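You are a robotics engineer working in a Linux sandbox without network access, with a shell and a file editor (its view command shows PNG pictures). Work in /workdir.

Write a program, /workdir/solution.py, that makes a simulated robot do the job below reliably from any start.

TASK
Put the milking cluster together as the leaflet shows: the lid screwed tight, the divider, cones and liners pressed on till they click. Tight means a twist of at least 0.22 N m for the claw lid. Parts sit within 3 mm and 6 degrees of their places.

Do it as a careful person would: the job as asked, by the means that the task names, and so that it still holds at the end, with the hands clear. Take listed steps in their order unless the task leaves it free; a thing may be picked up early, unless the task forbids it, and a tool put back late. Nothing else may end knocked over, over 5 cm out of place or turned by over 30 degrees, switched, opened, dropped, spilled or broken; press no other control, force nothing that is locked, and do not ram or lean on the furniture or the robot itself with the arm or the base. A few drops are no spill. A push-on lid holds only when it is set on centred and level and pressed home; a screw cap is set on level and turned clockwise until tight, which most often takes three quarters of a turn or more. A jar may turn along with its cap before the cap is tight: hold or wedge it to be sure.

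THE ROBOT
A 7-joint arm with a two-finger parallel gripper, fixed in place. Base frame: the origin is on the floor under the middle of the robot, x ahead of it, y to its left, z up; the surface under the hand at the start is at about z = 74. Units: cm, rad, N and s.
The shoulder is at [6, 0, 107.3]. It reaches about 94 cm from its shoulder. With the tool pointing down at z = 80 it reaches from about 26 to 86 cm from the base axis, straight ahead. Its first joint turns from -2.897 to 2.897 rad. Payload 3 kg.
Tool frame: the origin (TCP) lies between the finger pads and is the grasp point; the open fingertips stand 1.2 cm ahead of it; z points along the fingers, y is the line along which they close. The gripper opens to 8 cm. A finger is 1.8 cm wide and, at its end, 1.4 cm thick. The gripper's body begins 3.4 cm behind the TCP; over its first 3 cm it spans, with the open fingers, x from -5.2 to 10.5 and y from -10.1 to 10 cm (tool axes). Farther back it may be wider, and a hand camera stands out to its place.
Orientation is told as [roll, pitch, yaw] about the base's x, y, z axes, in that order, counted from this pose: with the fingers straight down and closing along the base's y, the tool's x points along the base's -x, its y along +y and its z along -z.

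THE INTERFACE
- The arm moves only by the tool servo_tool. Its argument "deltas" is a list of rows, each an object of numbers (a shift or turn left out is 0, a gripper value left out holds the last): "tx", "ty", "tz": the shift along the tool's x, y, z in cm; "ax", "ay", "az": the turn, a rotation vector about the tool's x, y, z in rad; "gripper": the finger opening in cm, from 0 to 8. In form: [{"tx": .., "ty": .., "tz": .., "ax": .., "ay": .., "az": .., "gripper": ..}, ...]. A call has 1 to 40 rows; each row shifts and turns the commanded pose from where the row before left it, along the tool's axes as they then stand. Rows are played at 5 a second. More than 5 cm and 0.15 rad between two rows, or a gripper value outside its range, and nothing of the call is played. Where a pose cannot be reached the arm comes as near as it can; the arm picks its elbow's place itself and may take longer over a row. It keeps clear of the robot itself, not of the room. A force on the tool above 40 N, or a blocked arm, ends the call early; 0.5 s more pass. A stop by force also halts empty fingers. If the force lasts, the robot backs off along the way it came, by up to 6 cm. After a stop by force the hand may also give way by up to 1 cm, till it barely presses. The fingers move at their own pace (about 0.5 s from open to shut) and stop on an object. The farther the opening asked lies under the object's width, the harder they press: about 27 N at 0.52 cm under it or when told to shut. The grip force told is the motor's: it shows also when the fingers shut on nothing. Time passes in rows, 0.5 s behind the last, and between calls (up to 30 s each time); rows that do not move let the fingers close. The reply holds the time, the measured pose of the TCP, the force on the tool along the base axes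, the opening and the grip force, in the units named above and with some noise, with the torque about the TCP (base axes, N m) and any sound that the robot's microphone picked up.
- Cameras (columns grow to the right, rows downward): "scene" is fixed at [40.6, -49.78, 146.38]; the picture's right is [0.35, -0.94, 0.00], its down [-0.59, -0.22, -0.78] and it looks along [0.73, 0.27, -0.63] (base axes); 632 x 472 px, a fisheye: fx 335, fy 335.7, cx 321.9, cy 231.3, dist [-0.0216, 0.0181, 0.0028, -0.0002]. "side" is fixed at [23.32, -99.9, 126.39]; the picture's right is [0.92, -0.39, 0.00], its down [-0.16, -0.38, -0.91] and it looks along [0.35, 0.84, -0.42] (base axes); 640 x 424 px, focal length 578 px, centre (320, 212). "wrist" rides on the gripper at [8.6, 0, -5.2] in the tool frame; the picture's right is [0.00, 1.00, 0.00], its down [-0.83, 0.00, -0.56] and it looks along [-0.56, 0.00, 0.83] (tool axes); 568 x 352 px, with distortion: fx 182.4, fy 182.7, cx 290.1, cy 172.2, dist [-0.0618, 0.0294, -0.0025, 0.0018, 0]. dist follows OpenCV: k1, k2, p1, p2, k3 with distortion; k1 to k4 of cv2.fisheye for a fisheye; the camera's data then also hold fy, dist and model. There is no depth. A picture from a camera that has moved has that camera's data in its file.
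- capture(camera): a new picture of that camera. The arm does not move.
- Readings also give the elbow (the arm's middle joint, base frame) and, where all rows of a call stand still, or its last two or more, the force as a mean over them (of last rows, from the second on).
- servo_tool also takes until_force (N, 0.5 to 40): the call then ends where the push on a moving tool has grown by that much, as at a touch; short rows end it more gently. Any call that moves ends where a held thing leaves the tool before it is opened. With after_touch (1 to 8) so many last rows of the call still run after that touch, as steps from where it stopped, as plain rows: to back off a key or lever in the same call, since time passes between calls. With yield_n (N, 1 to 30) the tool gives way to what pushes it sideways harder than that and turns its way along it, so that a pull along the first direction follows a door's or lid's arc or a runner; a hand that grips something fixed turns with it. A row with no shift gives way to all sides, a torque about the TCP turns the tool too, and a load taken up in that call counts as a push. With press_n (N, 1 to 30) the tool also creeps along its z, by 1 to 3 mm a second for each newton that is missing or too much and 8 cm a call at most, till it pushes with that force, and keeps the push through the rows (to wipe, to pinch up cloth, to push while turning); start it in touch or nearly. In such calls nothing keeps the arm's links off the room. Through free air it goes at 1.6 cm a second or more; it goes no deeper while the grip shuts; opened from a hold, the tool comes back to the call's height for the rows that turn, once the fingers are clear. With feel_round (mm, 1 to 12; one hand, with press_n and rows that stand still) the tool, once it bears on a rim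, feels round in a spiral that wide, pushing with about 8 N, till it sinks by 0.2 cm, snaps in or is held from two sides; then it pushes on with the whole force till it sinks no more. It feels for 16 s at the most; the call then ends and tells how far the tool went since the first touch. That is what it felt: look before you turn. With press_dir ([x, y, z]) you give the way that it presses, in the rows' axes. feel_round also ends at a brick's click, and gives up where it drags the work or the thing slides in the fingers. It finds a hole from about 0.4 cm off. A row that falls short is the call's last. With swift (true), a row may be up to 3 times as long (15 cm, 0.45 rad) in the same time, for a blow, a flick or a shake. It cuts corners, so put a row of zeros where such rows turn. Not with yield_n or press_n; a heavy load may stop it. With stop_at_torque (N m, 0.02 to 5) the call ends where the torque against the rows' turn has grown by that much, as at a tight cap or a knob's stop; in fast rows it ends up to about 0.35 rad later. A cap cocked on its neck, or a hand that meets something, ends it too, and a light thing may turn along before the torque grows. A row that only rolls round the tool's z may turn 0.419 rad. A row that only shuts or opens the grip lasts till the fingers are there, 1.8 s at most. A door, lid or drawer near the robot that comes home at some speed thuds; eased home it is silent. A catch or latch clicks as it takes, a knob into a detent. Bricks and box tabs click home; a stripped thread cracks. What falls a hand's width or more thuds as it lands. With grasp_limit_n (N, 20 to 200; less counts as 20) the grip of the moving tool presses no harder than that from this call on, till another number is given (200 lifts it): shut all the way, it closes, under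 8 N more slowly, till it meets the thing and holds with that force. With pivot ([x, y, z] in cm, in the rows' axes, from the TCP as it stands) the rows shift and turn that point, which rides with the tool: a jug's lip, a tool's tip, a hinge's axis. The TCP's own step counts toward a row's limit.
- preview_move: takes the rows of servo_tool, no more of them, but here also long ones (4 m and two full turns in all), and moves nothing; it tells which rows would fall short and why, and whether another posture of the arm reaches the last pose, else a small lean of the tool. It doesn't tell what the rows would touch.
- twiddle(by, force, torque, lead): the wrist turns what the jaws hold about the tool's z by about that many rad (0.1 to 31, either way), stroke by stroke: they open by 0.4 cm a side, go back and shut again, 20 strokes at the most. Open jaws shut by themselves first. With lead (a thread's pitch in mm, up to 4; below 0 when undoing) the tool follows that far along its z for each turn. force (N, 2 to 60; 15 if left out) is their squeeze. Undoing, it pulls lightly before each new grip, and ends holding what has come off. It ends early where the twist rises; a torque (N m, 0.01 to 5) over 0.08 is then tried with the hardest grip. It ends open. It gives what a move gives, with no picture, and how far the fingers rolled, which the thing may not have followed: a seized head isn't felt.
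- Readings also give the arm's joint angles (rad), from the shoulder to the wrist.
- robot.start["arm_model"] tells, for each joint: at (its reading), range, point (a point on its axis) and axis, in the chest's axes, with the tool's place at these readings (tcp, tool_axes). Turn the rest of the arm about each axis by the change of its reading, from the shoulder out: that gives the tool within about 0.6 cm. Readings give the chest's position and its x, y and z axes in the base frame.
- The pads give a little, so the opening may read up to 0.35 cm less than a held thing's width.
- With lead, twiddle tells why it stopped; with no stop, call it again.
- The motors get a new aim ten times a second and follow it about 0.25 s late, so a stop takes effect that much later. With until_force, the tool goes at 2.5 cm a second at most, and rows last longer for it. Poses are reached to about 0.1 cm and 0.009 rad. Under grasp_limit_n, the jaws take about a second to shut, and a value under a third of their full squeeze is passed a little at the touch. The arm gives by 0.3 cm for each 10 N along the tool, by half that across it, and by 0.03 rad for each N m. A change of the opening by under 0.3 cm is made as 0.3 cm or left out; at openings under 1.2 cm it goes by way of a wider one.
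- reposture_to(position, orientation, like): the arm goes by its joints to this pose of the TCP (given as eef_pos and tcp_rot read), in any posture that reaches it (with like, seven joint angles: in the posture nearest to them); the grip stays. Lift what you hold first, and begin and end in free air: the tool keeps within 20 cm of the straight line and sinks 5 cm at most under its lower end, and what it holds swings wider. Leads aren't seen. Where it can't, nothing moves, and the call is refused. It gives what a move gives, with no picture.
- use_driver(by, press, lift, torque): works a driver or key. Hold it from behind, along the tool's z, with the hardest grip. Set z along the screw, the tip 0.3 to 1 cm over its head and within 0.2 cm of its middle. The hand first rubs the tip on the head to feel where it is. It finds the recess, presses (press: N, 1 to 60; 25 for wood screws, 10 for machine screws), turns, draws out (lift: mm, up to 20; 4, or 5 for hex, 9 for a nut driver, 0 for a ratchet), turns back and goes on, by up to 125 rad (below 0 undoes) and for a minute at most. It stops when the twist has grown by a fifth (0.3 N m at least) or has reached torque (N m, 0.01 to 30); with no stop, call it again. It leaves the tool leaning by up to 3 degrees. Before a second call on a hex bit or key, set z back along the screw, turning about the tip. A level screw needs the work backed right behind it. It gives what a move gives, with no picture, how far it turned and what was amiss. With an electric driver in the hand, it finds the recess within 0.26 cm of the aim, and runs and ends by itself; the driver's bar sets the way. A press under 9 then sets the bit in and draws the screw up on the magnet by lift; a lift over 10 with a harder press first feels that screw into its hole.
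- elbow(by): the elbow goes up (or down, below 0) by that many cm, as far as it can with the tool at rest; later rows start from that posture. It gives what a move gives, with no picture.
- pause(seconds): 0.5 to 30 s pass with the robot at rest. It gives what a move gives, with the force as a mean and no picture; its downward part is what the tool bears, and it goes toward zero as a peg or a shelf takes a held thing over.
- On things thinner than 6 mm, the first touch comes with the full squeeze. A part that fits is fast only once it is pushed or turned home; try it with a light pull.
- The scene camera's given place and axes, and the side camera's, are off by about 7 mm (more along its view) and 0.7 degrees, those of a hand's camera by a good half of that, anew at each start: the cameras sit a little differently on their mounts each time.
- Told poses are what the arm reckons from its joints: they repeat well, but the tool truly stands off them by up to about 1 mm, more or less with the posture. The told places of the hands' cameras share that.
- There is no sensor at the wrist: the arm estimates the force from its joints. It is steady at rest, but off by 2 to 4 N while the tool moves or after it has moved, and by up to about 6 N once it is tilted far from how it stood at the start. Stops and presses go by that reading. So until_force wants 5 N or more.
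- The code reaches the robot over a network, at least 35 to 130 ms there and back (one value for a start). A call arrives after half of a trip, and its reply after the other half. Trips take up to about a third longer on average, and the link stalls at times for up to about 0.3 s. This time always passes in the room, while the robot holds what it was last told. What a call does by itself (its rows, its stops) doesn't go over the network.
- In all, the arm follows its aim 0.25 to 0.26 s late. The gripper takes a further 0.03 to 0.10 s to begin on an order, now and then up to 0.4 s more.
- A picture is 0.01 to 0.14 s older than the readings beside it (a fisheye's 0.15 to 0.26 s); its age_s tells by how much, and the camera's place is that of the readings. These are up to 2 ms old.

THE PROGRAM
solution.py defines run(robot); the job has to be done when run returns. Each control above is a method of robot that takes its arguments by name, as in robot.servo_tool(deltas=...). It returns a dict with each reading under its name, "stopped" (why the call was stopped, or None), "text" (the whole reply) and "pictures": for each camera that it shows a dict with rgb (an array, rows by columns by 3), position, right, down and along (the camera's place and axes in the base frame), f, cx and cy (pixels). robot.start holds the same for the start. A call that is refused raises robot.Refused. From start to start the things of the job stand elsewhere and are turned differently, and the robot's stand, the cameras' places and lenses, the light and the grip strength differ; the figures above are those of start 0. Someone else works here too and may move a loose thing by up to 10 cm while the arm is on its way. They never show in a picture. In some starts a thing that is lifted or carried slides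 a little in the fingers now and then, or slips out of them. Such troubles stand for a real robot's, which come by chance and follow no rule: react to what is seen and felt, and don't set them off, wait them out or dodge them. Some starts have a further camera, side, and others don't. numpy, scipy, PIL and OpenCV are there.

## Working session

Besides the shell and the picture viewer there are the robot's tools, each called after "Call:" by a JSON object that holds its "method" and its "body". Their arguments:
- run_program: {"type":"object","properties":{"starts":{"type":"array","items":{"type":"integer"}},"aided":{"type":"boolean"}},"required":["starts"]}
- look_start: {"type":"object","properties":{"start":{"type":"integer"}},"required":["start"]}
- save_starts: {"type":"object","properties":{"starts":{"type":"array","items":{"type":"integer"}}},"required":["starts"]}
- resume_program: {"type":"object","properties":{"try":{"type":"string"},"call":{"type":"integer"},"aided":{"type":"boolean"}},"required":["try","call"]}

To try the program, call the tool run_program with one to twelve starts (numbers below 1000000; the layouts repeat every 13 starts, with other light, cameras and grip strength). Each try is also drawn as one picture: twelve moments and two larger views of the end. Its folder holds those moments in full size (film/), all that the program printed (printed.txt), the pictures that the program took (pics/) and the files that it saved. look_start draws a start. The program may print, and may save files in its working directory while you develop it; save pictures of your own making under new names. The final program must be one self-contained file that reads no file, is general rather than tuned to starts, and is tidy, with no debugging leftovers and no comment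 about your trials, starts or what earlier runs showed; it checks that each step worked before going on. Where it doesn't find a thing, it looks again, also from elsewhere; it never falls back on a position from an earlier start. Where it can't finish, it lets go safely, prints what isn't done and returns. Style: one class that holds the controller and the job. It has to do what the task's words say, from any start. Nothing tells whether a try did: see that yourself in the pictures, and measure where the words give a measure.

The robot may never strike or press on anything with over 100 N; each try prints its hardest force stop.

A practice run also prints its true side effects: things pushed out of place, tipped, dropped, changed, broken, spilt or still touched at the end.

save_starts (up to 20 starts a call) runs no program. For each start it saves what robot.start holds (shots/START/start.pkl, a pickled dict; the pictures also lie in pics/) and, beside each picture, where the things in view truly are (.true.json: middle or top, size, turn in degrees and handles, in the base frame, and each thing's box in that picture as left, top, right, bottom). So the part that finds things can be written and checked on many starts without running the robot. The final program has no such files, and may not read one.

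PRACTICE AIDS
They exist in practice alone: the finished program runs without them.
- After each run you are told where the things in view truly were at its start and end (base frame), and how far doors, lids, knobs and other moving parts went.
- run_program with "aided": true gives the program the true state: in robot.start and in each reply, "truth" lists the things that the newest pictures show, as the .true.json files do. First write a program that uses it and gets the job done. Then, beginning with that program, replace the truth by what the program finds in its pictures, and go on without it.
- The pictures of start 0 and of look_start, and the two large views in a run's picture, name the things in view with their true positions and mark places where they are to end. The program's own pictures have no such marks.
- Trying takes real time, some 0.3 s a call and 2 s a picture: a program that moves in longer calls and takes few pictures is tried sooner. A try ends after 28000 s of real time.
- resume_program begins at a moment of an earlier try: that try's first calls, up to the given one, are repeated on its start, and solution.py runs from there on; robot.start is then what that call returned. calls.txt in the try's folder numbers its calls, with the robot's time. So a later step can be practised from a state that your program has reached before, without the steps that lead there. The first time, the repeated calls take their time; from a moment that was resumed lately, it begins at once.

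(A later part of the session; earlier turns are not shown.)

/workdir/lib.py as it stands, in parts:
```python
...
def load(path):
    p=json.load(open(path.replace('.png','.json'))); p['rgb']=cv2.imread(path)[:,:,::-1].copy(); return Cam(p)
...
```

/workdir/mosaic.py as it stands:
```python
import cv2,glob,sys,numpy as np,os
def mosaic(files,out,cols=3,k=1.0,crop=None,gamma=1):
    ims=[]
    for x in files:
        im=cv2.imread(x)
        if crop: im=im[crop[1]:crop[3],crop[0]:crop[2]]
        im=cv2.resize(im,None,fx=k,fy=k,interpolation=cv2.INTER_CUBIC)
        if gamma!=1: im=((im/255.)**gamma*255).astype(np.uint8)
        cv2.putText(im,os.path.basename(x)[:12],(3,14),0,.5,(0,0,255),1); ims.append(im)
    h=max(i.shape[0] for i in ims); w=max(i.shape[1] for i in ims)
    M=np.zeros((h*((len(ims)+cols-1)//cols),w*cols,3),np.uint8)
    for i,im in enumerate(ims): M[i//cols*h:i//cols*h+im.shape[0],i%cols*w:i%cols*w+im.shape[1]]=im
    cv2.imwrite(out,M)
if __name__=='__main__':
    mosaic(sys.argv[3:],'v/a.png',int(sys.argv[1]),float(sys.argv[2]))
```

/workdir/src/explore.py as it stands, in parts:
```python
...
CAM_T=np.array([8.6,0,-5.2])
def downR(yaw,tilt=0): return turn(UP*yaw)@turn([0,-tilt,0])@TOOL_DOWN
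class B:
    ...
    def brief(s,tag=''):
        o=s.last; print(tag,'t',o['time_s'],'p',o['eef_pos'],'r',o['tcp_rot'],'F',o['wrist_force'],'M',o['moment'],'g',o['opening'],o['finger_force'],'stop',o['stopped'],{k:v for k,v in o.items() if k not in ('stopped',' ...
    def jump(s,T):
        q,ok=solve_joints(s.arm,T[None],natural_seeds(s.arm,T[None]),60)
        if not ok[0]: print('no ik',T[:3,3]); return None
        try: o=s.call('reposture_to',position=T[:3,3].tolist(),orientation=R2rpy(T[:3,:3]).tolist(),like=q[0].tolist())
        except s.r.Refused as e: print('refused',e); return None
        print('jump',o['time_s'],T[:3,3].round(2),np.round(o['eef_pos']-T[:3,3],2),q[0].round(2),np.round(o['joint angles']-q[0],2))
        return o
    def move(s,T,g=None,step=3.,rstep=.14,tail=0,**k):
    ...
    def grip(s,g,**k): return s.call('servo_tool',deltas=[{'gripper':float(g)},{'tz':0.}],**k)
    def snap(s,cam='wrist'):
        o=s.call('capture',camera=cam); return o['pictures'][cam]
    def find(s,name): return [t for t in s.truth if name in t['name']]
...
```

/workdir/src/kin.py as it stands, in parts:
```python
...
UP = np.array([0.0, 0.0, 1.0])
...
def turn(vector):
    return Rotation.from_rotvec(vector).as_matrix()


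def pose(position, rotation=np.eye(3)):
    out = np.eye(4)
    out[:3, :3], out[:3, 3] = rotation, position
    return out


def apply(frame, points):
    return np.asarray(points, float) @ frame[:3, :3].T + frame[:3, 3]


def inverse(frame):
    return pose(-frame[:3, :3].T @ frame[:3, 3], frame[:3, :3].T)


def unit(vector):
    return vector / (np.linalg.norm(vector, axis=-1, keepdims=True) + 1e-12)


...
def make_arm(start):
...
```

View /workdir/v/a.png

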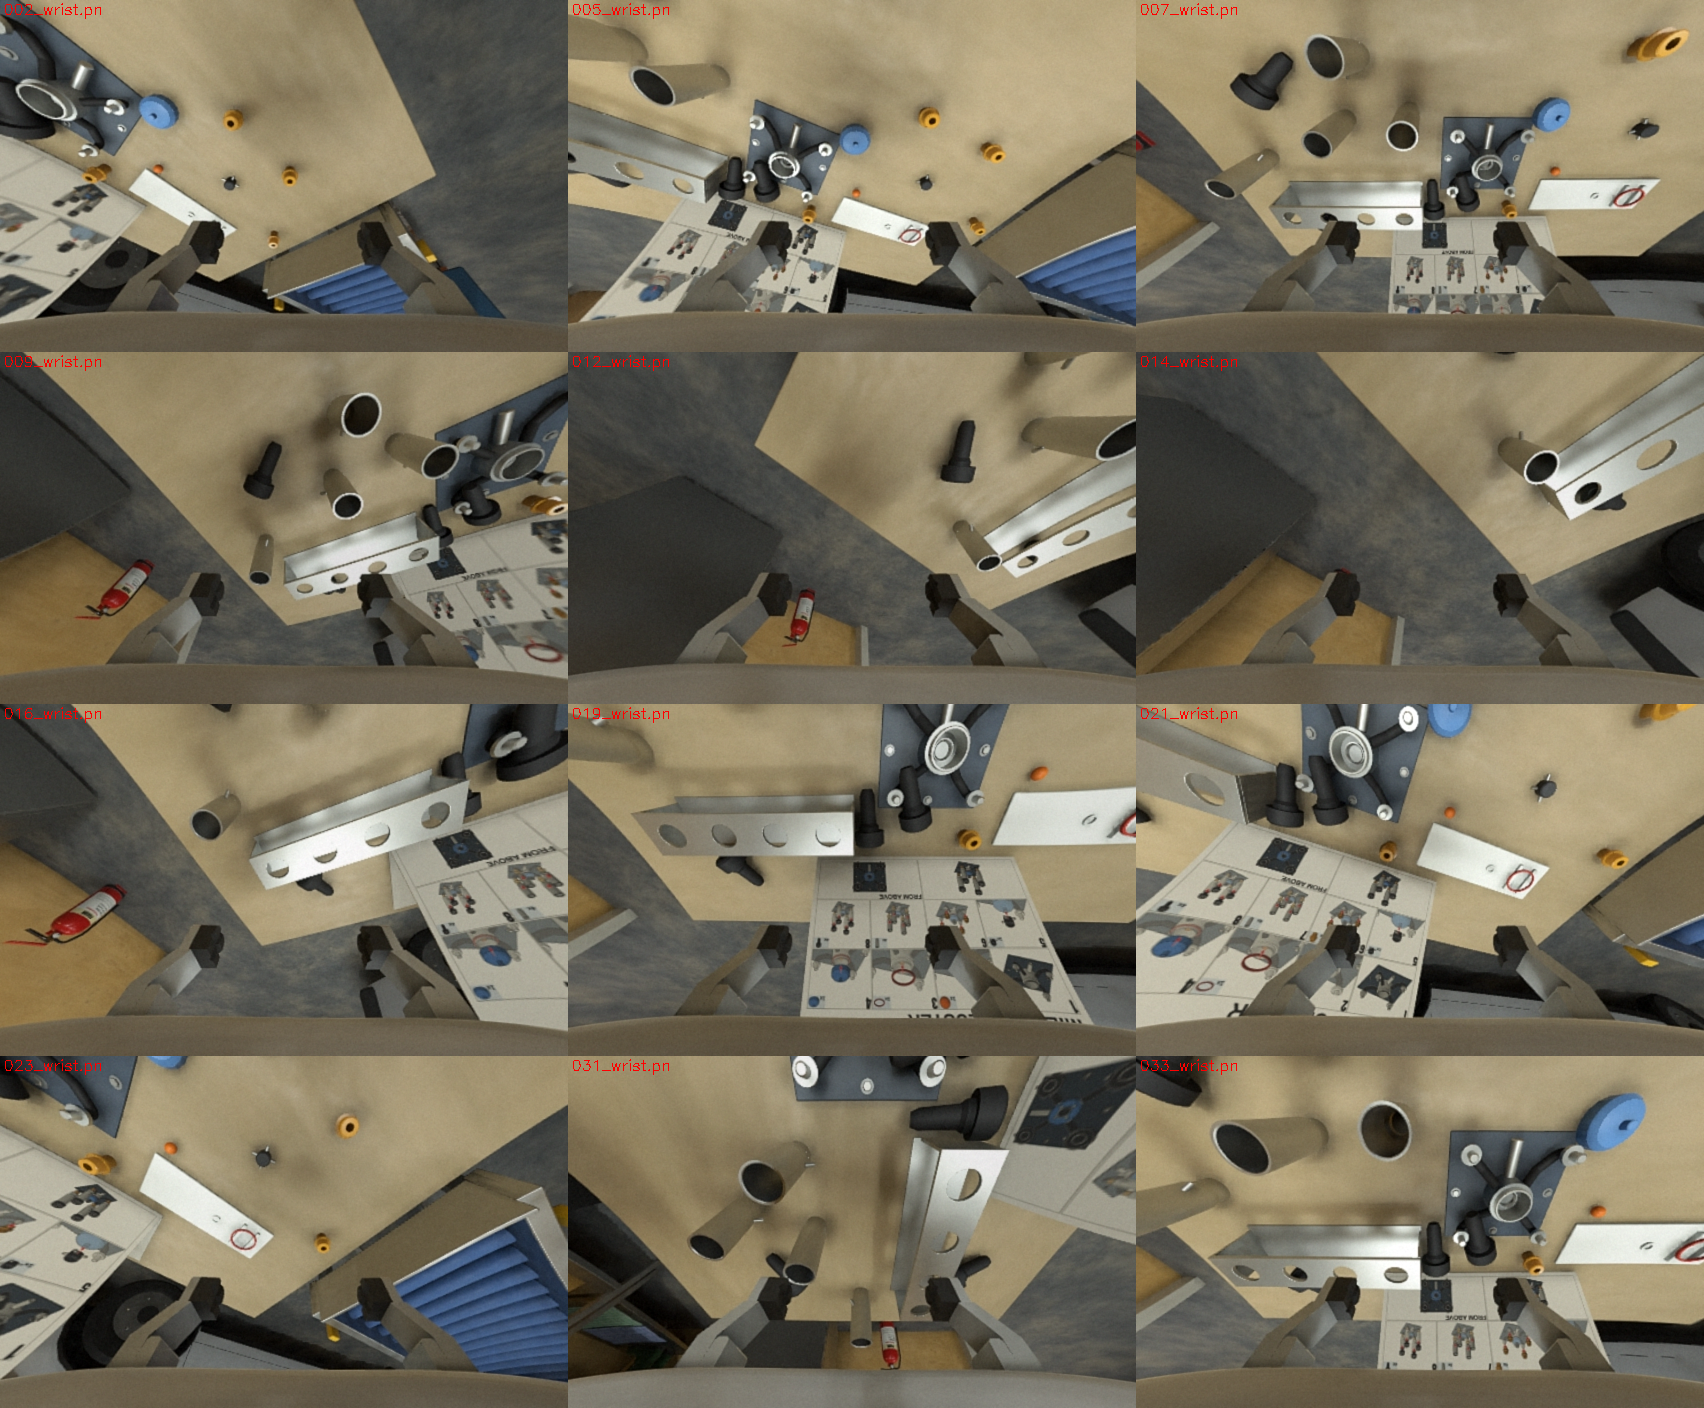

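```bash
cd /workdir; cat > src/shapes.py <<'EOF'


# ---------------------------------------------------------------- shapes

def turned(profile, frame=np.eye(4), facets=24):
    """A solid of revolution; the (radius, height) profile runs up the outside and down the inside."""
    angles = np.arange(facets) * 2 * np.pi / facets
    return Record(profile=np.array(profile, float), frame=frame, half=None,
                  section=np.c_[np.cos(angles), np.sin(angles)])


def block(low, high, frame=np.eye(4)):
    half = (np.array(high, float) - low) / 2
    return Record(profile=np.array([(0, -half[2]), (1, -half[2]), (1, half[2]), (0, half[2])]),
                  frame=frame @ pose(low + half), half=half,
                  section=np.array([(1, 1), (-1, 1), (-1, -1), (1, -1)]) * half[:2])


def swing(start, end):
    """The shortest turn that takes one direction to another."""
    axis = np.cross(start, end)
    size = np.linalg.norm(axis)
    return turn((axis / size if size > 1e-9 else np.array([1.0, 0, 0])) * np.arctan2(size, np.dot(start, end)))


def rod(start, end, radius):
    along = np.array(end, float) - start
    length = np.linalg.norm(along)
    return turned([(0, 0), (radius, 0), (radius, length), (0, length)], pose(start, swing(UP, along / length)), 12)


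def piece_distance(piece, points):
    local = apply(inverse(piece.frame), points)
    if piece.half is not None:
        over = np.abs(local) - piece.half
        return np.linalg.norm(np.maximum(over, 0), axis=-1) + np.minimum(over.max(-1), 0)
    r, z = np.hypot(local[..., 0], local[..., 1]), local[..., 2]
    nearest, inside = np.full(r.shape, np.inf), np.zeros(r.shape, bool)
    for (r0, z0), (r1, z1) in zip(piece.profile, np.roll(piece.profile, -1, 0)):
        if r0 or r1:
            share = np.clip(((r - r0) * (r1 - r0) + (z - z0) * (z1 - z0)) / ((r1 - r0) ** 2 + (z1 - z0) ** 2), 0, 1)
            nearest = np.minimum(nearest, np.hypot(r - r0 - share * (r1 - r0), z - z0 - share * (z1 - z0)))
            if z0 != z1:
                inside ^= ((z0 > z) != (z1 > z)) & (r < r0 + (z - z0) * (r1 - r0) / (z1 - z0))
    return np.where(inside, -nearest, nearest)


def piece_edges(piece, spacing):
    """Points on the mesh's edges: place, direction, the two faces' normals, and whether it is a crease."""
    profile, section = piece.profile, piece.section
    corners = np.dstack([profile[:, :1] * section[:, 0], profile[:, :1] * section[:, 1],
                         profile[:, 1:] + 0 * section[:, 0]])
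    corners = apply(piece.frame, corners)
    beside, above = np.roll(corners, -1, 1), np.roll(corners, -1, 0)
    normals = unit(np.cross(np.roll(beside, -1, 0) - corners, above - beside))
    rows = []
    for ends, others in ((beside, np.roll(normals, 1, 0)), (above, np.roll(normals, 1, 1))):
        for j, i in np.ndindex(corners.shape[:2]):
            along = ends[j, i] - corners[j, i]
            length, fold = np.linalg.norm(along), normals[j, i] @ others[j, i]
            if length > 1e-6 and abs(fold) < 0.9999 and normals[j, i].any():
                count = int(np.ceil(length / spacing))
                rows += [(*corners[j, i] + along * (k + 0.5) / count, *along / length,
                          *normals[j, i], *others[j, i], fold < 0.8) for k in range(count)]
    return np.array(rows)


def make_shape(pieces, spacing=0.6, cell=0.2, drawn=None):
    """Edges for fitting to pictures and a grid of signed distances for sight lines and clearances."""
    everything = [piece_edges(piece, spacing) for piece in pieces]
    low, high = np.vstack(everything)[:, :3].min(0), np.vstack(everything)[:, :3].max(0)
    origin = low - 6 * cell
    grid = np.indices(((high - low) / cell + 14).astype(int)).transpose(1, 2, 3, 0) * cell + origin
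    field = np.min([piece_distance(piece, grid) for piece in pieces], 0).astype(np.float32)
    edges = np.vstack(everything[:drawn])
    shape = Record(field=field, origin=origin, cell=cell, middle=(low + high) / 2, low=low, high=high,
                   reach=np.linalg.norm(high - low) / 2, points=edges[:, :3], along=edges[:, 3:6],
                   left=edges[:, 6:9], right=edges[:, 9:12], crease=edges[:, 12] > 0)
    return shape


def distance(shape, points):
    """Signed distance from points, given in the shape's frame, to its surface."""
    index = (points - shape.origin) / shape.cell
    within = np.clip(index, 0, np.array(shape.field.shape) - 1)
    value = ndimage.map_coordinates(shape.field, within.reshape(-1, 3).T, order=1).reshape(points.shape[:-1])
    beyond = np.linalg.norm(index - within, axis=-1) * shape.cell
    return np.where(beyond > 0, np.hypot(value, beyond), value)
EOF
cat > src/fit.py <<'EOF'


# ---------------------------------------------------------------- pictures

def make_view(picture, tool, opening):
    axes = Rotation.from_matrix(np.array([picture['right'], picture['down'], picture['along']]).T).as_matrix()
    rgb = np.asarray(picture['rgb'], np.float32)
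    view = Record(told=pose(picture['position'], axes), tool=tool, rgb=rgb, tone=np.sqrt(rgb + 8),
                  focal=np.array([picture['f'], picture.get('fy', picture['f'])]),
                  centre=np.array([picture['cx'], picture['cy']]),
                  lens=np.r_[picture.get('dist', []), np.zeros(5)][:5], opening=opening)
    view.camera = view.told
    view.free = free_of_hand(view)
    return view


def project(view, points, camera=None):
    camera = view.camera if camera is None else camera
    local = (points - camera[:3, 3]) @ camera[:3, :3]
    depth = np.maximum(local[..., 2], 0.3 * np.abs(local[..., :2]).max(-1) + 1e-6)
    x, y = local[..., 0] / depth, local[..., 1] / depth
    k1, k2, p1, p2, k3 = view.lens
    r2 = x * x + y * y
    gain = 1 + r2 * (k1 + r2 * (k2 + r2 * k3))
    bent = np.stack([x * gain + 2 * p1 * x * y + p2 * (r2 + 2 * x * x),
                     y * gain + p1 * (r2 + 2 * y * y) + 2 * p2 * x * y], -1)
    return bent * view.focal + view.centre


def free_of_hand(view):
    """1 where the picture is not covered by the hand itself."""
    height, width = view.rgb.shape[:2]
    free = np.ones((height, width), np.uint8)
    boxes = [((-3, 2.6), (y, y + 4), (-8, -3.5)) for y in range(-10, 10, 4)]
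    gap = view.opening / 2
    for side in (-1, 1):
        boxes += [((-1.0, 1.0), (side * gap, side * (gap + 1.5)), (-1.0, 1.2)),
                  ((-1.0, 1.0), (side * (gap + 0.3), side * (gap + 2.1)), (-2.2, -1.0)),
                  ((-1.1, 1.1), (side * (gap + 0.3), side * (gap + 2.8)), (-4.0, -2.2))]
    for box in boxes:
        corners = np.array(np.meshgrid(*box)).reshape(3, -1).T
        outline = project(view, apply(view.tool, corners)).round().astype(np.int32)
        cv2.fillConvexPoly(free, cv2.convexHull(outline), 0)
    free[:2], free[:, :2], free[:, -2:], free[int(height * 0.87):] = 0, 0, 0, 0
    return cv2.erode(free, np.ones((3, 3), np.uint8)).astype(np.float32)


def sample(image, pixels):
    flat = pixels.reshape(-1, 2).astype(np.float32)
    count = len(flat)
    padded = np.resize(flat, (count // 1024 + 1, 1024, 2)) if count else np.zeros((1, 1024, 2), np.float32)
    values = cv2.remap(image, padded, None, cv2.INTER_LINEAR, borderValue=0)
    return values.reshape(-1, *image.shape[2:])[:count].reshape(pixels.shape[:-1] + image.shape[2:])


def hidden(points, eye, things):
    """Which points are out of sight from the eye, behind any of the things."""
    rays = unit(eye - points)
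    covered = np.zeros(len(points), bool)
    for thing in things:
        middle = apply(thing.pose, thing.shape.middle)
        ahead = ((middle - points) * rays).sum(1)
        aside = np.linalg.norm(points + ahead[:, None] * rays - middle, axis=1)
        near = np.flatnonzero((aside < thing.shape.reach) & (ahead > -thing.shape.reach) & ~covered)
        if len(near):
            first = np.maximum(ahead[near] - thing.shape.reach, 0.25)
            last = np.minimum(ahead[near] + thing.shape.reach, np.linalg.norm(eye - points[near], axis=1))
            steps = np.linspace(first, last, int(min(8 + 5 * thing.shape.reach, 60))).T
            path = points[near, None] + steps[..., None] * rays[near, None]
            covered[near] = distance(thing.shape, apply(inverse(thing.pose), path)).min(1) < -0.05
    return covered


def outline(thing, view, others=()):
    """The thing's edge points that show in the view, with their pixels and outward normals."""
    shape = thing.shape
    eye = view.camera[:3, 3]
    sight = apply(inverse(thing.pose), eye) - shape.points
    left, right = (shape.left * sight).sum(1) > 0, (shape.right * sight).sum(1) > 0
    index = np.flatnonzero((left != right) | (shape.crease & left & right))
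    pixels = project(view, apply(thing.pose, shape.points[index]))
    index = index[sample(view.free, pixels) > 0.99]
    index = index[~hidden(apply(thing.pose, shape.points[index]), eye, [thing, *others])]
    points = shape.points[index]
    pixels, onward, outward = (project(view, apply(thing.pose, points + 0.02 * step))
                               for step in (0, shape.along[index], shape.left[index] + shape.right[index]))
    normals = unit((onward - pixels)[:, ::-1] * (1, -1))
    normals *= np.where((normals * (outward - pixels)).sum(1) < 0, -1, 1)[:, None]
    return Record(thing=thing, view=view, index=index, points=points, pixels=pixels, normals=normals,
                  rim=(left != right)[index])


def find_edges(line, reach):
    """Looks along each normal for the picture's edge; adds its place and how clear it is."""
    offsets = np.arange(-reach - 1.5, reach + 1.6, 0.5)
    across = line.pixels[:, None] + offsets[:, None] * line.normals[:, None]
    aside = 0.8 * line.normals[:, None, ::-1] * (1, -1)
    tones = sum(sample(line.view.tone, across + k * aside) for k in (-1, 0, 1)) / 3
    slope = np.linalg.norm(tones[:, 2:] - tones[:, :-2], axis=-1)
    peak = (slope[:, 1:-1] >= slope[:, :-2]) & (slope[:, 1:-1] >= slope[:, 2:])
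    merit = peak * np.minimum(slope[:, 1:-1], 1.5 + 0.2 * slope[:, 1:-1]) * np.exp(-(offsets[2:-2] / reach) ** 2)
    best, each = merit.argmax(1), np.arange(len(merit))
    before, top, after = (slope[each, best + k] for k in range(3))
    shift = offsets[best + 2] + 0.25 * np.clip((before - after) / np.minimum(before - 2 * top + after, -1e-6), -1, 1)
    line.found, line.shift = line.pixels + shift[:, None] * line.normals, shift
    line.clear = np.clip((top - 0.3) / 0.9, 0, 1) * (merit[each, best] > 0) * (sample(line.view.free, line.found) > 0.99)
    return line


def nudged(frame, change, about=np.zeros(3)):
    """A frame shifted and turned by a small change, both in the outer axes, about a point of its own."""
    rotation = turn(change[3:]) @ frame[:3, :3]
    return pose(apply(frame, about) + change[:3] - rotation @ about, rotation)


def edge_rows(line, camera=False):
    """Misfits of a line's points, and their derivatives by a nudge of the thing (and of the camera)."""
    thing, view = line.thing, line.view
    world = apply(thing.pose, line.points)
    pixels = project(view, world)
    slope = np.stack([((project(view, world + 0.01 * axis) - pixels) * line.normals).sum(1) / 0.01
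                      for axis in np.eye(3)], 1)
    by_thing = np.hstack([slope, np.cross(world - apply(thing.pose, thing.shape.middle), slope)])
    axes = view.told[:3, :3]
    by_camera = -np.hstack([slope @ axes, np.cross(world - view.camera[:3, 3], slope) @ axes])
    return ((pixels - line.found) * line.normals).sum(1), by_thing, by_camera


def mount_camera(views, mount):
    for view in views:
        view.camera = view.told @ pose(mount[:3], turn(mount[3:]))


def fit(things, views, reaches=(5, 3, 2, 1.5), others=(), mount=None):
    """Moves the things (and the camera's mount, if given) until their edges lie on the pictures' edges.

    Each thing's `slack` tells how far each of its six freedoms may be expected to move."""
    size = 6 * len(things) + 6
    moved = np.zeros(size)
    stiffness = np.r_[np.concatenate([thing.slack for thing in things]), [0.5] * 3, [0.01] * 3] ** -2.0
    if mount is None:
        stiffness[-6:] = 1e12
    else:
        moved[-6:] = mount
    for reach in reaches:
        lines = [(k, find_edges(outline(thing, view, [o for o in (*things, *others) if o is not thing]), reach))
                 for k, thing in enumerate(things) for view in views]
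        for _ in range(3):
            normal, pull = np.diag(stiffness), -stiffness * moved
            for k, line in lines:
                misfit, by_thing, by_camera = edge_rows(line)
                weight = line.clear * np.where(line.rim, 1, 0.6) / (1 + (misfit / (0.3 * reach)) ** 2)
                rows = np.hstack([by_thing, by_camera])
                place = np.r_[6 * k:6 * k + 6, size - 6:size]
                normal[np.ix_(place, place)] += rows.T @ (rows * weight[:, None])
                pull[place] -= rows.T @ (weight * misfit)
            step = np.linalg.solve(normal, pull)
            moved += step
            for k, thing in enumerate(things):
                thing.pose = nudged(thing.pose, step[6 * k:6 * k + 6], thing.shape.middle)
            if mount is not None:
                mount[:] = moved[-6:]
                mount_camera(views, mount)
    for k, thing in enumerate(things):
        mine = [line for owner, line in lines if owner == k]
        agree = np.concatenate([np.minimum(2 * line.clear, 1) * (np.abs(edge_rows(line)[0]) < 0.9) for line in mine])
        rim = np.concatenate([line.rim for line in mine])
        thing.support, thing.seen = agree[rim].sum() / max(rim.sum(), 1), int(rim.sum())
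    return lines
EOF
cat > off.py <<'EOF'
import json,glob,pickle,time,sys,os
for _f in ('kin','shapes','fit'): exec(open(f'/workdir/src/{_f}.py').read())
np.set_printoptions(precision=2,suppress=True,linewidth=170)
CAM_IN_TOOL=pose([8.6,0,-5.2],Rotation.from_matrix(np.array([[0,1,0],[-.8265,0,-.563],[-.563,0,.8265]]).T).as_matrix())
def pic(path):
    p=json.load(open(path.replace('.png','.json'))); p['rgb']=cv2.imread(path)[:,:,::-1].copy(); return p
def loadv(path,opening=8):
    p=pic(path); ax=Rotation.from_matrix(np.array([p['right'],p['down'],p['along']]).T).as_matrix()
    v=make_view(p,pose(p['position'],ax)@inverse(CAM_IN_TOOL),opening); v.name=path; return v
def views_of(run,first=1): return [loadv(f) for f in sorted(glob.glob(f'/workdir/runs/{run}/pics/*wrist.png'))[first:]]
def truth(s): 
    out={}
    for c in ('scene','side','wrist'):
        for t in json.load(open(f'/workdir/shots/{s}/pics/000_{c}.true.json'))['things']: out[tuple(t['centre'])]=t
    return list(out.values())
def draw(view,things,k=3,size=None,centre=None,others=(),gamma=.75):
    im=((view.rgb[:,:,::-1]/255)**gamma*255).astype(np.uint8)
    if size:
        c=project(view,centre); x0,y0=(c-size/2).round().astype(int)
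        im=cv2.warpAffine(im,np.array([[1.,0,-x0],[0,1,-y0]]),(size,size))
    else: x0=y0=0
    im=cv2.resize(im,None,fx=k,fy=k,interpolation=cv2.INTER_CUBIC)
    for t in things:
        l=outline(t,view,[o for o in (*things,*others) if o is not t])
        for p,r in zip(l.pixels,l.rim):
            q=((p-(x0,y0)+.5)*k-.5)
            cv2.circle(im,(int(q[0]*16),int(q[1]*16)),16 if k>1.4 else 8,(0,0,255) if r else (0,255,0),-1,cv2.LINE_AA,4)
    return im
def tile(ims,cols,out='/workdir/v/a.png'):
    h=max(i.shape[0] for i in ims); w=max(i.shape[1] for i in ims)
    M=np.zeros((h*((len(ims)+cols-1)//cols),w*cols,3),np.uint8)
    for i,im in enumerate(ims): M[i//cols*h:i//cols*h+im.shape[0],i%cols*w:i%cols*w+im.shape[1]]=im
    cv2.imwrite(out,M)
EOF
cat > m1.py <<'EOF'
from off import *
def claw_p(p):
    a,zt,zf,rf,rs,tf,hp,zp,rb,zsh,rn,zr,ri=p
    ps=[block((-hp,-hp,0),(hp,hp,zp)),turned([(0,zp),(rb,zp),(rb,zsh),(rn,zsh),(rn,zr),(ri,zr),(ri,1.5),(0,1.5)],facets=32)]
    for sx in (-1,1):
        for sy in (-1,1): ps.append(turned([(0,zf-tf),(rf,zf-tf),(rf,zf),(rs,zf),(rs,zt-.2),(rs-.15,zt),(0,zt)],pose([sx*a,sy*a,0])))
    return ps
def lid_p(p): r,h,r2,h2,rs,ht=p; return [turned([(0,0),(r,0),(r,h),(r2,h2),(rs,h2),(rs,ht-.12),(rs-.1,ht),(0,ht)],facets=24)]
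def cone_p(p): r1,z1,rf,z2,r2,zt,rh=p; return [turned([(rh,0),(r1,0),(r1,z1),(rf,z1),(rf,z2),(r2,z2),(r2,zt-.2),(r2-.15,zt),(rh,zt)])]
def seal_p(p): return [turned([(p[0],0),(p[1],0),(p[1],.4),(p[0],.4)],facets=32)]
def liner_p(p): r0,z1,r1,z2,r2,rc,z3,rh,z4,r5,ri,zt=p; return [turned([(0,0),(r0,0),(r1,z1),(r2,z2),(rc,z2+.3),(rc,z3),(rh,z3),(rh,z4),(r5,zt),(ri,zt),(ri,6),(0,6)])]
def shell_p(p): r0,z0,r,ri,zt=p; return [turned([(1.4,0),(r0,0),(r0,z0),(r,z0+.3),(r,zt),(ri,zt),(ri,3),(1.4,3)])]
def div_p(p): r,zt,rn,zn,ln=p; return [turned([(0,0),(r,0),(r,zt-.15),(r-.15,zt),(0,zt)])]+[rod((np.cos(a),np.sin(a),zn),(ln*np.cos(a),ln*np.sin(a),zn),rn) for a in np.radians([45,135,225,315])]
def ball_p(p): return [turned([(round(p[0]*np.sin(a),6),1-p[0]*np.cos(a)) for a in np.linspace(0,np.pi,11)],facets=20)]
F=dict(claw=claw_p,lid=lid_p,cone=cone_p,seal=seal_p,liner=liner_p,shell=shell_p,divider=div_p,ball=ball_p)
P=dict(claw=[6.4,5.8,4.4,1.3,.6,.4,8.8,.5,2.75,4.3,2.45,5.3,2.2],lid=[2.95,2,1.2,3,.45,4],cone=[1.15,2,1.8,2.4,1.35,4.3,.62],seal=[2.55,2.95],
 liner=[.8,1,1.3,5.8,1.45,1.8,6.7,2.7,9.2,2.2,1,9.7],shell=[1.85,2,2.15,1.85,11.8],divider=[1.15,2.2,.22,.8,2.25],ball=[1])
P={k:np.array(v,float) for k,v in P.items()}
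if os.path.exists('P.pkl'): P.update(pickle.load(open('P.pkl','rb')))
S={k:make_shape(F[k](P[k]),cell=.3 if k=='claw' else .15) for k in F}
FLAT=np.array([1,1,1e-4,1e-5,1e-5,1e-5]); FREE=np.array([1,1,1,.2,.2,.2])
def from_truth(t):
    k=[k for k in S if k in t['name'] and k!='claw'][0]; c=np.array(t['centre']); R=turn(UP*np.radians(t['yaw']))
    th=Record(kind=k,shape=S[k],slack=FLAT.copy())
    if t['tilt']>1: return None
    if k=='shell': c=c+R@[0,.6,0]
    c[2]=t['foot_top_z'][0]; th.pose=pose(c,R)
    if k=='divider': th.slack[5]=.1
    return th
def tune(kind,sets,prior=.3):
    # sets: list of (things,views,mount)
    for it in range(3):
        A=[];b=[]
        base=np.vstack([piece_edges(q,.6) for q in F[kind](P[kind])])[:,:3]; D=[]
        for i in range(len(P[kind])):
            for e in (1e-4,-1e-4):
                q=P[kind].copy(); q[i]+=e; x=np.vstack([piece_edges(z,.6) for z in F[kind](q)])[:,:3]
                if len(x)==len(base): D.append((x-base)/e); break
            else: D.append(base*0)
        D=np.stack(D,-1); n=len(P[kind]); H=np.eye(n)/prior**2; g=np.zeros(n)
        for things,views,mount in sets:
            mine=[t for t in things if t.kind==kind]
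            for t in mine:
                t.shape=S[kind]
                lines=fit([t],views,(2,),[o for o in things if o is not t])
                Hh=np.zeros((n+6,n+6)); Hh[n:,n:]=np.diag(t.slack**-2.); gg=np.zeros(n+6)
                for _,l in lines:
                    m,bt,_=edge_rows(l); J=np.hstack([np.einsum('ni,nik->nk',bt[:,:3]@t.pose[:3,:3],D[l.index]),bt]); w=l.clear/(1+(m/.6)**2)
                    Hh+=J.T@(J*w[:,None]); gg-=J.T@(w*m)
                K=Hh[:n,n:]@np.linalg.inv(Hh[n:,n:]); H+=Hh[:n,:n]-K@Hh[n:,:n]; g+=gg[:n]-K@gg[n:]
        P[kind]=P[kind]+1.5*np.linalg.solve(H,g); S[kind]=make_shape(F[kind](P[kind]),cell=.3 if kind=='claw' else .15)
    for things,_,_ in sets:
        for t in things: t.shape=S[t.kind]
    print(kind,P[kind])
if __name__=='__main__':
    sets=[]
    for s,runs in ((0,['003_start0','004_start0']),(3,['003_start3','004_start3']),(11,['003_start11','004_start11'])):
        V=sum((views_of(r) for r in runs),[]); T=[x for x in map(from_truth,truth(s)) if x]
        if s==3: T.append(Record(kind='claw',shape=S['claw'],pose=pose([67.15,1.9,74]),slack=np.array([1,1,1e-4,1e-5,1e-5,.1])))
        if s==0:
            R=turn(UP*np.radians(109))@turn([0,0,0]); a=np.radians(-71); ax=np.array([np.cos(a)*np.sin(1.344),np.sin(a)*np.sin(1.344),np.cos(1.344)]); Rr=swing(UP,ax)
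            T.append(Record(kind='liner',shape=S['liner'],pose=pose(np.array([51.8,-23.9,76.1])-ax*4.85,Rr),slack=FREE))
        m=np.zeros(6); t0=time.time(); fit(T,V,(7,5,4,3,2,2),mount=m); print(s,time.time()-t0,m[:3],np.degrees(m[3:])); sets.append((T,V,m))
    for r in range(2):
        for k in F: tune(k,sets)
        for T,V,m in sets: fit(T,V,(2,1.5),mount=m); print(m[:3],np.degrees(m[3:]))
    for T,V,m in sets[:2]:
        for t in T: print(t.kind,apply(t.pose,t.shape.middle),round(t.support,2),t.seen)
    pickle.dump(P,open('P.pkl','wb')); pickle.dump([([(t.kind,t.pose) for t in T],m) for T,V,m in sets],open('sets.pkl','wb'))
    ims=[]
    def show(si,n,kind,near,size,k):
        T,V,m=sets[si]; v=[v for v in V if '003_' in v.name and f'/{n}_' in v.name][0]; t=min([t for t in T if t.kind==kind],key=lambda t:np.linalg.norm(t.pose[:2,3]-near))
        ims.append(draw(v,[t],k,size,apply(t.pose,t.shape.middle)))
    show(0,'006','lid',(0,0),90,5);show(0,'015','cone',(63,33),90,5);show(0,'018','cone',(63,33),90,5);show(0,'041','liner',(51,-24),112,4);show(0,'050','liner',(51,-24),112,4);show(2,'018','divider',(0,0),90,5)
    show(1,'006','claw',(0,0),225,2);show(1,'020','claw',(0,0),225,2)
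    tile(ims,4)
EOF
time python3 m1.py
```

```text
0 4.815652370452881 [-0.04  0.17 -0.52] [0.03 0.06 0.03]
3 4.580600023269653 [ 0.51 -0.19  0.36] [-0.12 -0.14 -0.17]
11 2.2935614585876465 [0.67 0.11 0.27] [-0.13  0.29  0.33]
claw [6.4  5.69 4.09 1.28 0.6  0.01 8.81 0.37 2.81 4.26 2.41 5.43 2.25]
lid [3.   1.8  1.33 3.06 0.48 4.01]
cone [1.15 2.22 1.8  2.49 1.38 4.31 0.58]
seal [2.6  2.95]
liner [0.86 0.96 1.26 5.81 1.41 1.8  6.97 2.69 9.31 2.33 1.05 9.68]
shell [ 1.85  2.2   2.14  1.81 11.77]
divider [1.28 2.19 0.14 0.73 2.19]
ball [0.96]
[-0.04  0.18 -0.52] [0.05 0.06 0.03]
[ 0.5  -0.22  0.39] [-0.13 -0.12 -0.18]
[0.68 0.09 0.39] [-0.12  0.38  0.32]
claw [6.4  5.64 4.04 1.28 0.59 0.01 8.81 0.32 2.95 4.32 2.43 5.52 2.23]
lid [2.99 1.8  1.52 3.07 0.49 4.01]
cone [1.15 2.22 1.8  2.5  1.37 4.31 0.57]
seal [2.62 2.95]
liner [0.83 0.97 1.27 5.82 1.41 1.79 7.01 2.69 9.32 2.33 1.06 9.71]
shell [ 1.86  2.31  2.14  1.81 11.74]
divider [1.29 2.14 0.12 0.72 2.14]
ball [0.96]
[-0.04  0.19 -0.52] [0.06 0.07 0.03]
[ 0.49 -0.23  0.41] [-0.13 -0.11 -0.18]
[0.69 0.08 0.4 ] [-0.13  0.38  0.31]
ball [47.24  0.91 75.  ] 0.98 228
seal [77.71 34.53 75.8 ] 0.93 1045
shell [ 64.61 -39.24  79.87] 0.84 890
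shell [ 64.32 -27.1   79.87] 0.78 1156
shell [ 60.61 -57.31  79.87] 0.83 661
shell [ 87.51 -41.26  79.87] 0.67 905
lid [59.19  8.25 76.01] 0.84 864
divider [ 65.99 -20.2   75.07] 0.79 1055
cone [59.83 20.09 76.15] 0.89 893
cone [78.23  7.76 76.15] 0.86 946
liner [60.41 -5.66 79.36] 0.79 902
cone [87.52 23.93 76.15] 0.86 844
cone [63.69 33.55 76.15] 0.85 1049
liner [ 51.78 -23.88  76.14] 0.93 870
ball [53.35 46.25 75.  ] 0.91 216
seal [77.8  39.41 75.8 ] 0.86 746
shell [ 75.08 -49.77  79.87] 0.67 543
shell [ 54.34 -11.47  79.87] 0.66 905
shell [ 53.84 -26.    79.87] 0.7 719
shell [ 62.79 -43.56  79.87] 0.73 567
lid [79.28 20.2  76.81] 0.72 852
divider [81.6   4.26 75.07] 0.83 1046
cone [60.62 25.07 76.15] 0.77 849
cone [54.98 53.47 76.15] 0.84 360
cone [80.51 11.49 76.15] 0.81 1087
cone [67.35 34.55 76.15] 0.79 820
claw [67.11  2.08 76.82] 0.8 6667
real	0m42.586s
user	0m41.719s
sys	0m0.488s
```

View /workdir/v/a.png

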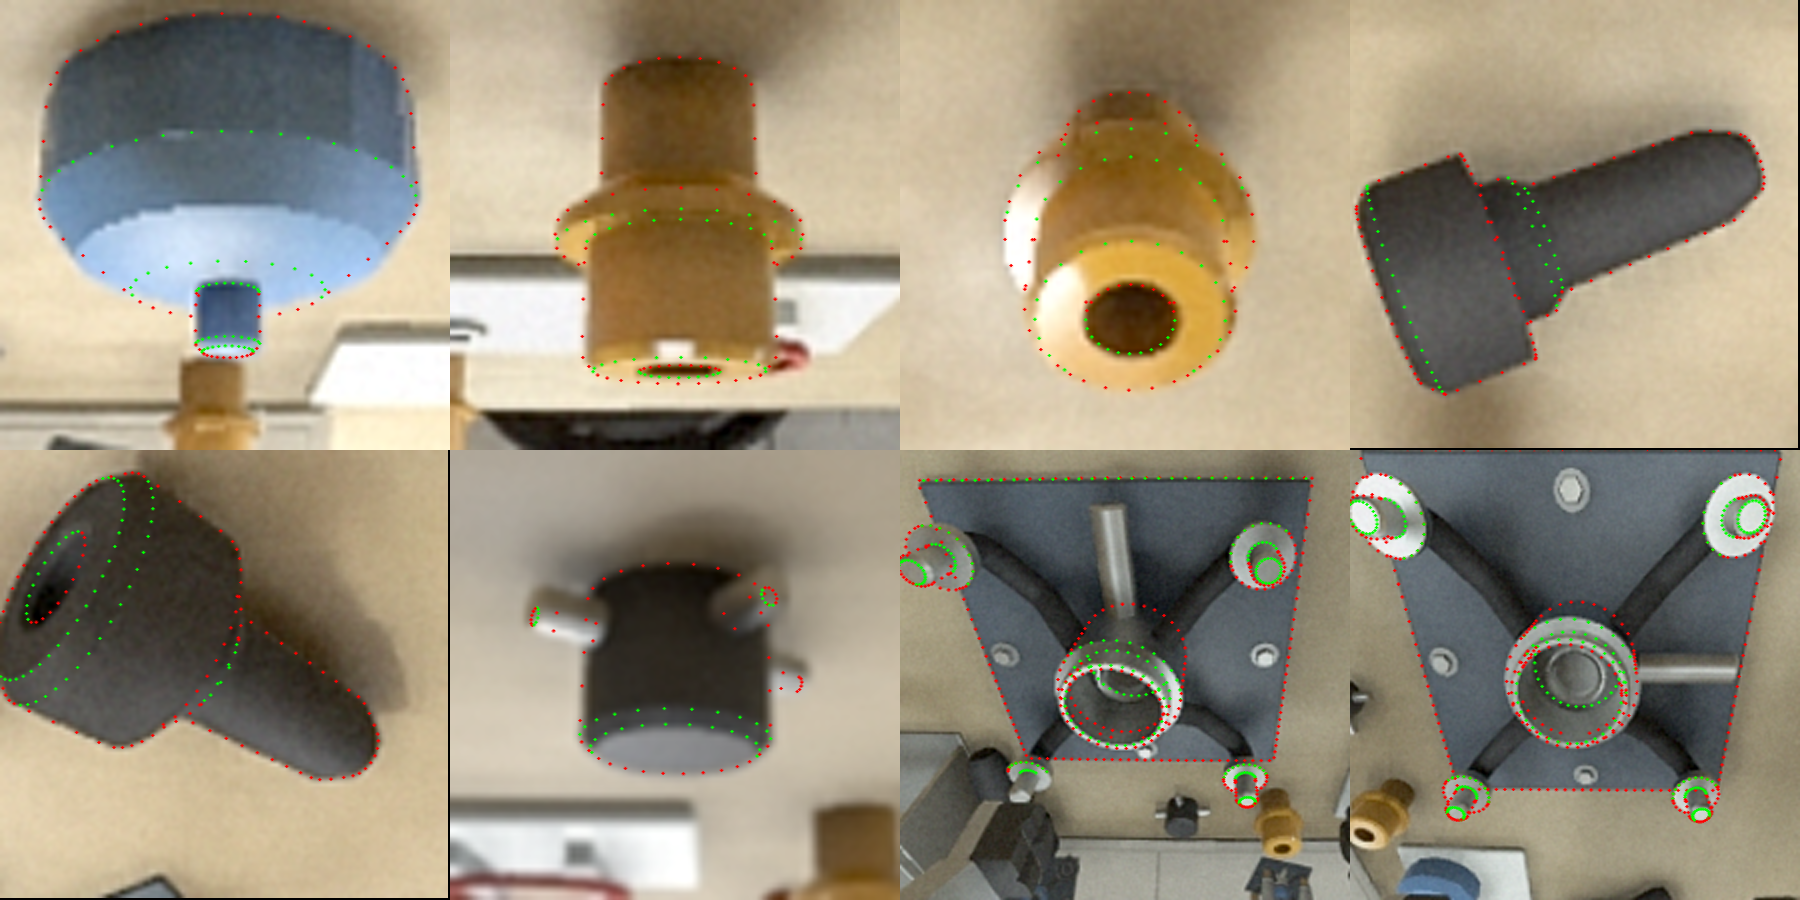

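```bash
cd /workdir
cat >> src/explore.py <<'EOF'
_log=open('log.txt','a')
def print(*a):
    _log.write(' '.join(str(x) for x in a)+'\n'); _log.flush()
np.set_printoptions(precision=2,suppress=True,linewidth=200)
def lookT(c,az,tilt,d):
    az=np.radians(az); tilt=np.radians(tilt); R=downR(az,tilt-.5964)
    al=np.array([np.sin(tilt)*np.cos(az),np.sin(tilt)*np.sin(az),-np.cos(tilt)])
    return pose(np.array(c)-al*d-R@CAM_T,R)
def up(T,z): T=T.copy(); T[2,3]=z; return T
def dz(T,z): T=T.copy(); T[2,3]+=z; return T
def go(b,T,z=97,**k):
    if b.p[2]<z-1: b.move(up(b.T,z))
    b.jump(up(T,max(z,T[2,3]))); 
    if T[2,3]<z: b.move(T,tail=1,**k)
def tr(b,name,near=None,cam='side'):
    b.snap(cam); c=b.find(name)
    if near is not None: c.sort(key=lambda t:np.linalg.norm(np.array(t['centre'][:2])-near[:2]))
    if c: print('  truth',{k:v for k,v in c[0].items() if k not in('box','size')})
    return c[0] if c else None
def mk(robot):
    b=B(robot)
    if b.arm is None: b.arm=make_arm(pickle.load(open('/workdir/shots/3/start.pkl','rb')))
    return b
EOF
sed -i "s/        print('jump',o.*/        pass/" src/explore.py
cat src/kin.py src/explore.py > solution.py; cat >> solution.py <<'EOF'
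def run(robot):
    b=mk(robot); C=np.array([67.1,2.05,74])
    for az,t,d in ((0,62,14),(-60,72,16),(-90,75,16),(45,55,14)):
        go(b,lookT(C+[0,0,5],az,t,d)); b.snap(); b.snap('side')
    for az,t,d in ((-70,65,15),(-30,40,16)):
        go(b,lookT([54.3,-11.5,80.5],az,t,d)); b.snap(); b.snap('side')
    for yaw in (0,60,150):
        go(b,pose([52,35,92],downR(np.radians(yaw)))); b.snap('side'); b.snap('scene')
    # ball
    T=pose([53.3,46.2,75.35],downR(.7)); b.grip(4); go(b,T); b.brief('at ball'); b.grip(0); b.brief('grip'); b.snap()
    T=pose(C+[0,0,7],downR(0)); go(b,T); b.snap(); b.brief('over')
    b.move(dz(T,-4.5),step=.3,until_force=6); b.brief('down'); tr(b,'ball',cam='wrist')
    b.grip(2.3); b.move(dz(b.T,8)); tr(b,'ball',cam='wrist'); 
    # seal
    T=pose([77.7,39.3,76.3],downR(0)); b.grip(7.5); go(b,T); b.brief('at seal'); b.snap()
    for g in (6.2,5.8,5.4,5.0): b.grip(g); b.brief('g%s'%g); tr(b,'seal',cam='wrist')
    b.move(dz(T,5)); b.brief('lift'); tr(b,'seal',cam='wrist'); b.snap('side')
EOF
```

```text
(no output)
```

Call:
{"method": "run_program", "body": {"starts": [3], "aided": true}}

```text
start 3: the program ran to its end; ended at 83 s after 73 calls; force stops 0; side effects: none; picture: runs/005_start3/film.png
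truly, at the start (base frame, cm): valve ball middle [53.3, 46.2, 75.0], turned -71.0 degrees; claw seal middle [77.7, 39.3, 75.8], turned -92.0 degrees; teat cup shell middle [75.5, -49.7, 79.9], turned 105.0 degrees; teat cup shell middle [54.3, -11.0, 79.9], turned 165.0 degrees; teat cup shell middle [54.3, -26.1, 79.9], turned 85.0 degrees; teat cup shell middle [62.6, -44.2, 79.9], turned -3.0 degrees; claw lid middle [79.1, 20.1, 76.8], turned 15.0 degrees; air divider middle [81.4, 4.2, 75.1], turned 51.0 degrees; amber sight cone middle [60.5, 25.0, 76.1], turned -52.0 degrees; teat cup liner middle [64.7, 23.7, 76.1], turned 153.0 degrees; amber sight cone middle [54.9, 53.5, 76.1], turned 117.0 degrees; teat cup liner middle [79.4, -8.7, 76.1], turned -153.0 degrees; amber sight cone middle [80.4, 11.4, 76.1], turned 79.0 degrees; teat cup liner middle [70.2, -24.6, 76.3], turned -19.0 degrees; amber sight cone middle [67.3, 34.5, 76.1], turned -91.0 degrees; teat cup liner middle [66.8, -34.9, 76.1], turned -169.0 degrees
truly, at the end (base frame, cm): claw seal middle [77.7, 39.3, 75.8], turned -92.0 degrees; teat cup shell middle [75.5, -49.7, 79.9], turned 105.0 degrees; teat cup shell middle [54.3, -11.0, 79.9], turned 165.0 degrees; teat cup shell middle [54.3, -26.1, 79.9], turned 85.0 degrees; teat cup shell middle [62.6, -44.2, 79.9], turned -3.0 degrees; claw lid middle [79.1, 20.1, 76.8], turned 15.0 degrees; air divider middle [81.4, 4.2, 75.1], turned 51.0 degrees; amber sight cone middle [60.5, 25.0, 76.1], turned -52.0 degrees; teat cup liner middle [64.7, 23.7, 76.1], turned 153.0 degrees; amber sight cone middle [54.9, 53.5, 76.1], turned 117.0 degrees; teat cup liner middle [79.4, -8.7, 76.1], turned -153.0 degrees; amber sight cone middle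 [80.4, 11.4, 76.1], turned 79.0 degrees; teat cup liner middle [70.2, -24.6, 76.3], turned -19.0 degrees; amber sight cone middle [67.3, 34.5, 76.1], turned -91.0 degrees; teat cup liner middle [66.8, -34.9, 76.1], turned -169.0 degrees; white parts board middle [77.4, 30.3, 74.8], turned -92.0 degrees
truly, parts that move: twenty-second conveyor roller turns from 0 (shut) to 360 (open) degrees: 0 at the start, 0 to 0 on the way, 0 at the end
```

```bash
cd /workdir; cat runs/005_start3/log.txt; ls runs/005_start3/pics/*.png | xargs -n1 basename | tr '\n' ' '; python3 -c "
from mosaic import *
f=sorted(glob.glob('runs/005_start3/pics/*wrist.png'))[1:]
mosaic(f[:9]+[f[10],f[14],f[15]],'v/a.png',4,1.75,(150,50,430,310),.8)
"
```

```text
no ik [67.1  7.6 97. ]
at ball t 59.2 p [53.23, 46.27, 75.27] r [0.004, 0.004, 0.702] F [0.3, -0.5, -0.1] M [0.27, 0.07, 0.04] g 4.0 0.1 stop None {}
grip t 60.3 p [53.24, 46.28, 75.3] r [0.005, 0.004, 0.702] F [0.6, -0.3, -0.2] M [0.29, 0.06, 0.03] g 1.83 31.1 stop None {'mean force': [0.57, -0.41, -0.26]}
over t 66.6 p [67.04, 2.16, 81.03] r [-0.002, 0.0, 0.002] F [0.3, 0.0, 0.0] M [0.26, 0.03, 0.13] g 1.83 30.9 stop None {}
down t 68.0 p [67.02, 2.12, 80.7] r [0.0, 0.002, 0.004] F [0.2, -0.2, 0.6] M [0.26, 0.06, 0.05] g 1.83 31.1 stop stopped in row 4: the force on the tool changed by as much as was asked; the commanded pose now lies on the row's line, as far along as the tool got {'stopped in row 4': "the force on the tool changed by as much as was asked; the commanded pose now lies on the row's line, as far along as the tool got"}
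  truth {'name': 'valve ball', 'centre': [67.0, 2.1, 80.4], 'yaw': -111.0, 'tilt': 1, 'foot_top_z': [79.4, 81.4]}
  truth {'name': 'valve ball', 'centre': [67.0, 2.0, 77.2], 'yaw': -112.0, 'tilt': 3, 'foot_top_z': [76.1, 78.3]}
no ik [77.7 39.3 97. ]
at seal t 76.7 p [76.84, 37.49, 77.44] r [0.002, 0.0, 0.0] F [-0.3, -0.2, 1.0] M [0.2, -0.15, 0.1] g 7.53 0.1 stop None {'out of reach, approached as far as the arm can': 'row 15 (row 15: the arm is stretched; short by 2.3 cm and 0.0 rad)'}
g6.2 t 77.9 p [76.86, 37.47, 77.48] r [0.002, 0.0, 0.009] F [-0.3, 0.0, 1.1] M [0.26, -0.13, 0.06] g 6.23 0.1 stop None {'mean force': [-0.26, -0.09, 1.13]}
  truth {'name': 'claw seal', 'centre': [77.7, 39.3, 75.8], 'yaw': -92.0, 'tilt': 0, 'foot_top_z': [75.6, 76.0]}
g5.8 t 79.1 p [76.86, 37.48, 77.47] r [0.002, 0.0, 0.009] F [-0.3, 0.0, 1.1] M [0.26, -0.13, 0.06] g 5.83 0.1 stop None {'mean force': [-0.25, -0.05, 1.12]}
  truth {'name': 'claw seal', 'centre': [77.7, 39.3, 75.8], 'yaw': -92.0, 'tilt': 0, 'foot_top_z': [75.6, 76.0]}
g5.4 t 80.4 p [76.86, 37.47, 77.47] r [0.002, 0.0, 0.009] F [-0.2, -0.1, 1.1] M [0.27, -0.13, 0.06] g 5.42 0.1 stop None {'mean force': [-0.27, -0.06, 1.12]}
  truth {'name': 'claw seal', 'centre': [77.7, 39.3, 75.8], 'yaw': -92.0, 'tilt': 0, 'foot_top_z': [75.6, 76.0]}
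g5.0 t 81.6 p [76.86, 37.47, 77.47] r [0.002, 0.0, 0.009] F [-0.2, -0.1, 1.2] M [0.26, -0.13, 0.06] g 5.02 0.1 stop None {'mean force': [-0.27, -0.06, 1.11]}
  truth {'name': 'claw seal', 'centre': [77.7, 39.3, 75.8], 'yaw': -92.0, 'tilt': 0, 'foot_top_z': [75.6, 76.0]}
lift t 82.4 p [76.83, 37.63, 77.83] r [0.003, -0.002, 0.009] F [0.6, 0.3, 0.4] M [0.26, 0.07, 0.08] g 5.02 0.0 stop None {'out of reach, approached as far as the arm can': 'row 1 (row 1: the arm is stretched; short by 1.8 cm and 0.0 rad)'}
  truth {'name': 'claw seal', 'centre': [77.7, 39.3, 75.8], 'yaw': -92.0, 'tilt': 0, 'foot_top_z': [75.6, 76.0]}
000_scene.png 000_side.png 000_wrist.png 003_wrist.png 004_side.png 009_wrist.png 010_side.png 014_wrist.png 015_side.png 020_wrist.png 021_side.png 026_wrist.png 027_side.png 032_wrist.png 033_side.png 038_side.png 039_scene.png 043_side.png 044_scene.png 048_side.png 050_scene.png 057_wrist.png 062_wrist.png 065_wrist.png 068_wrist.png 073_wrist.png 075_wrist.png 077_wrist.png 079_wrist.png 081_wrist.png 084_wrist.png 085_side.png 
```

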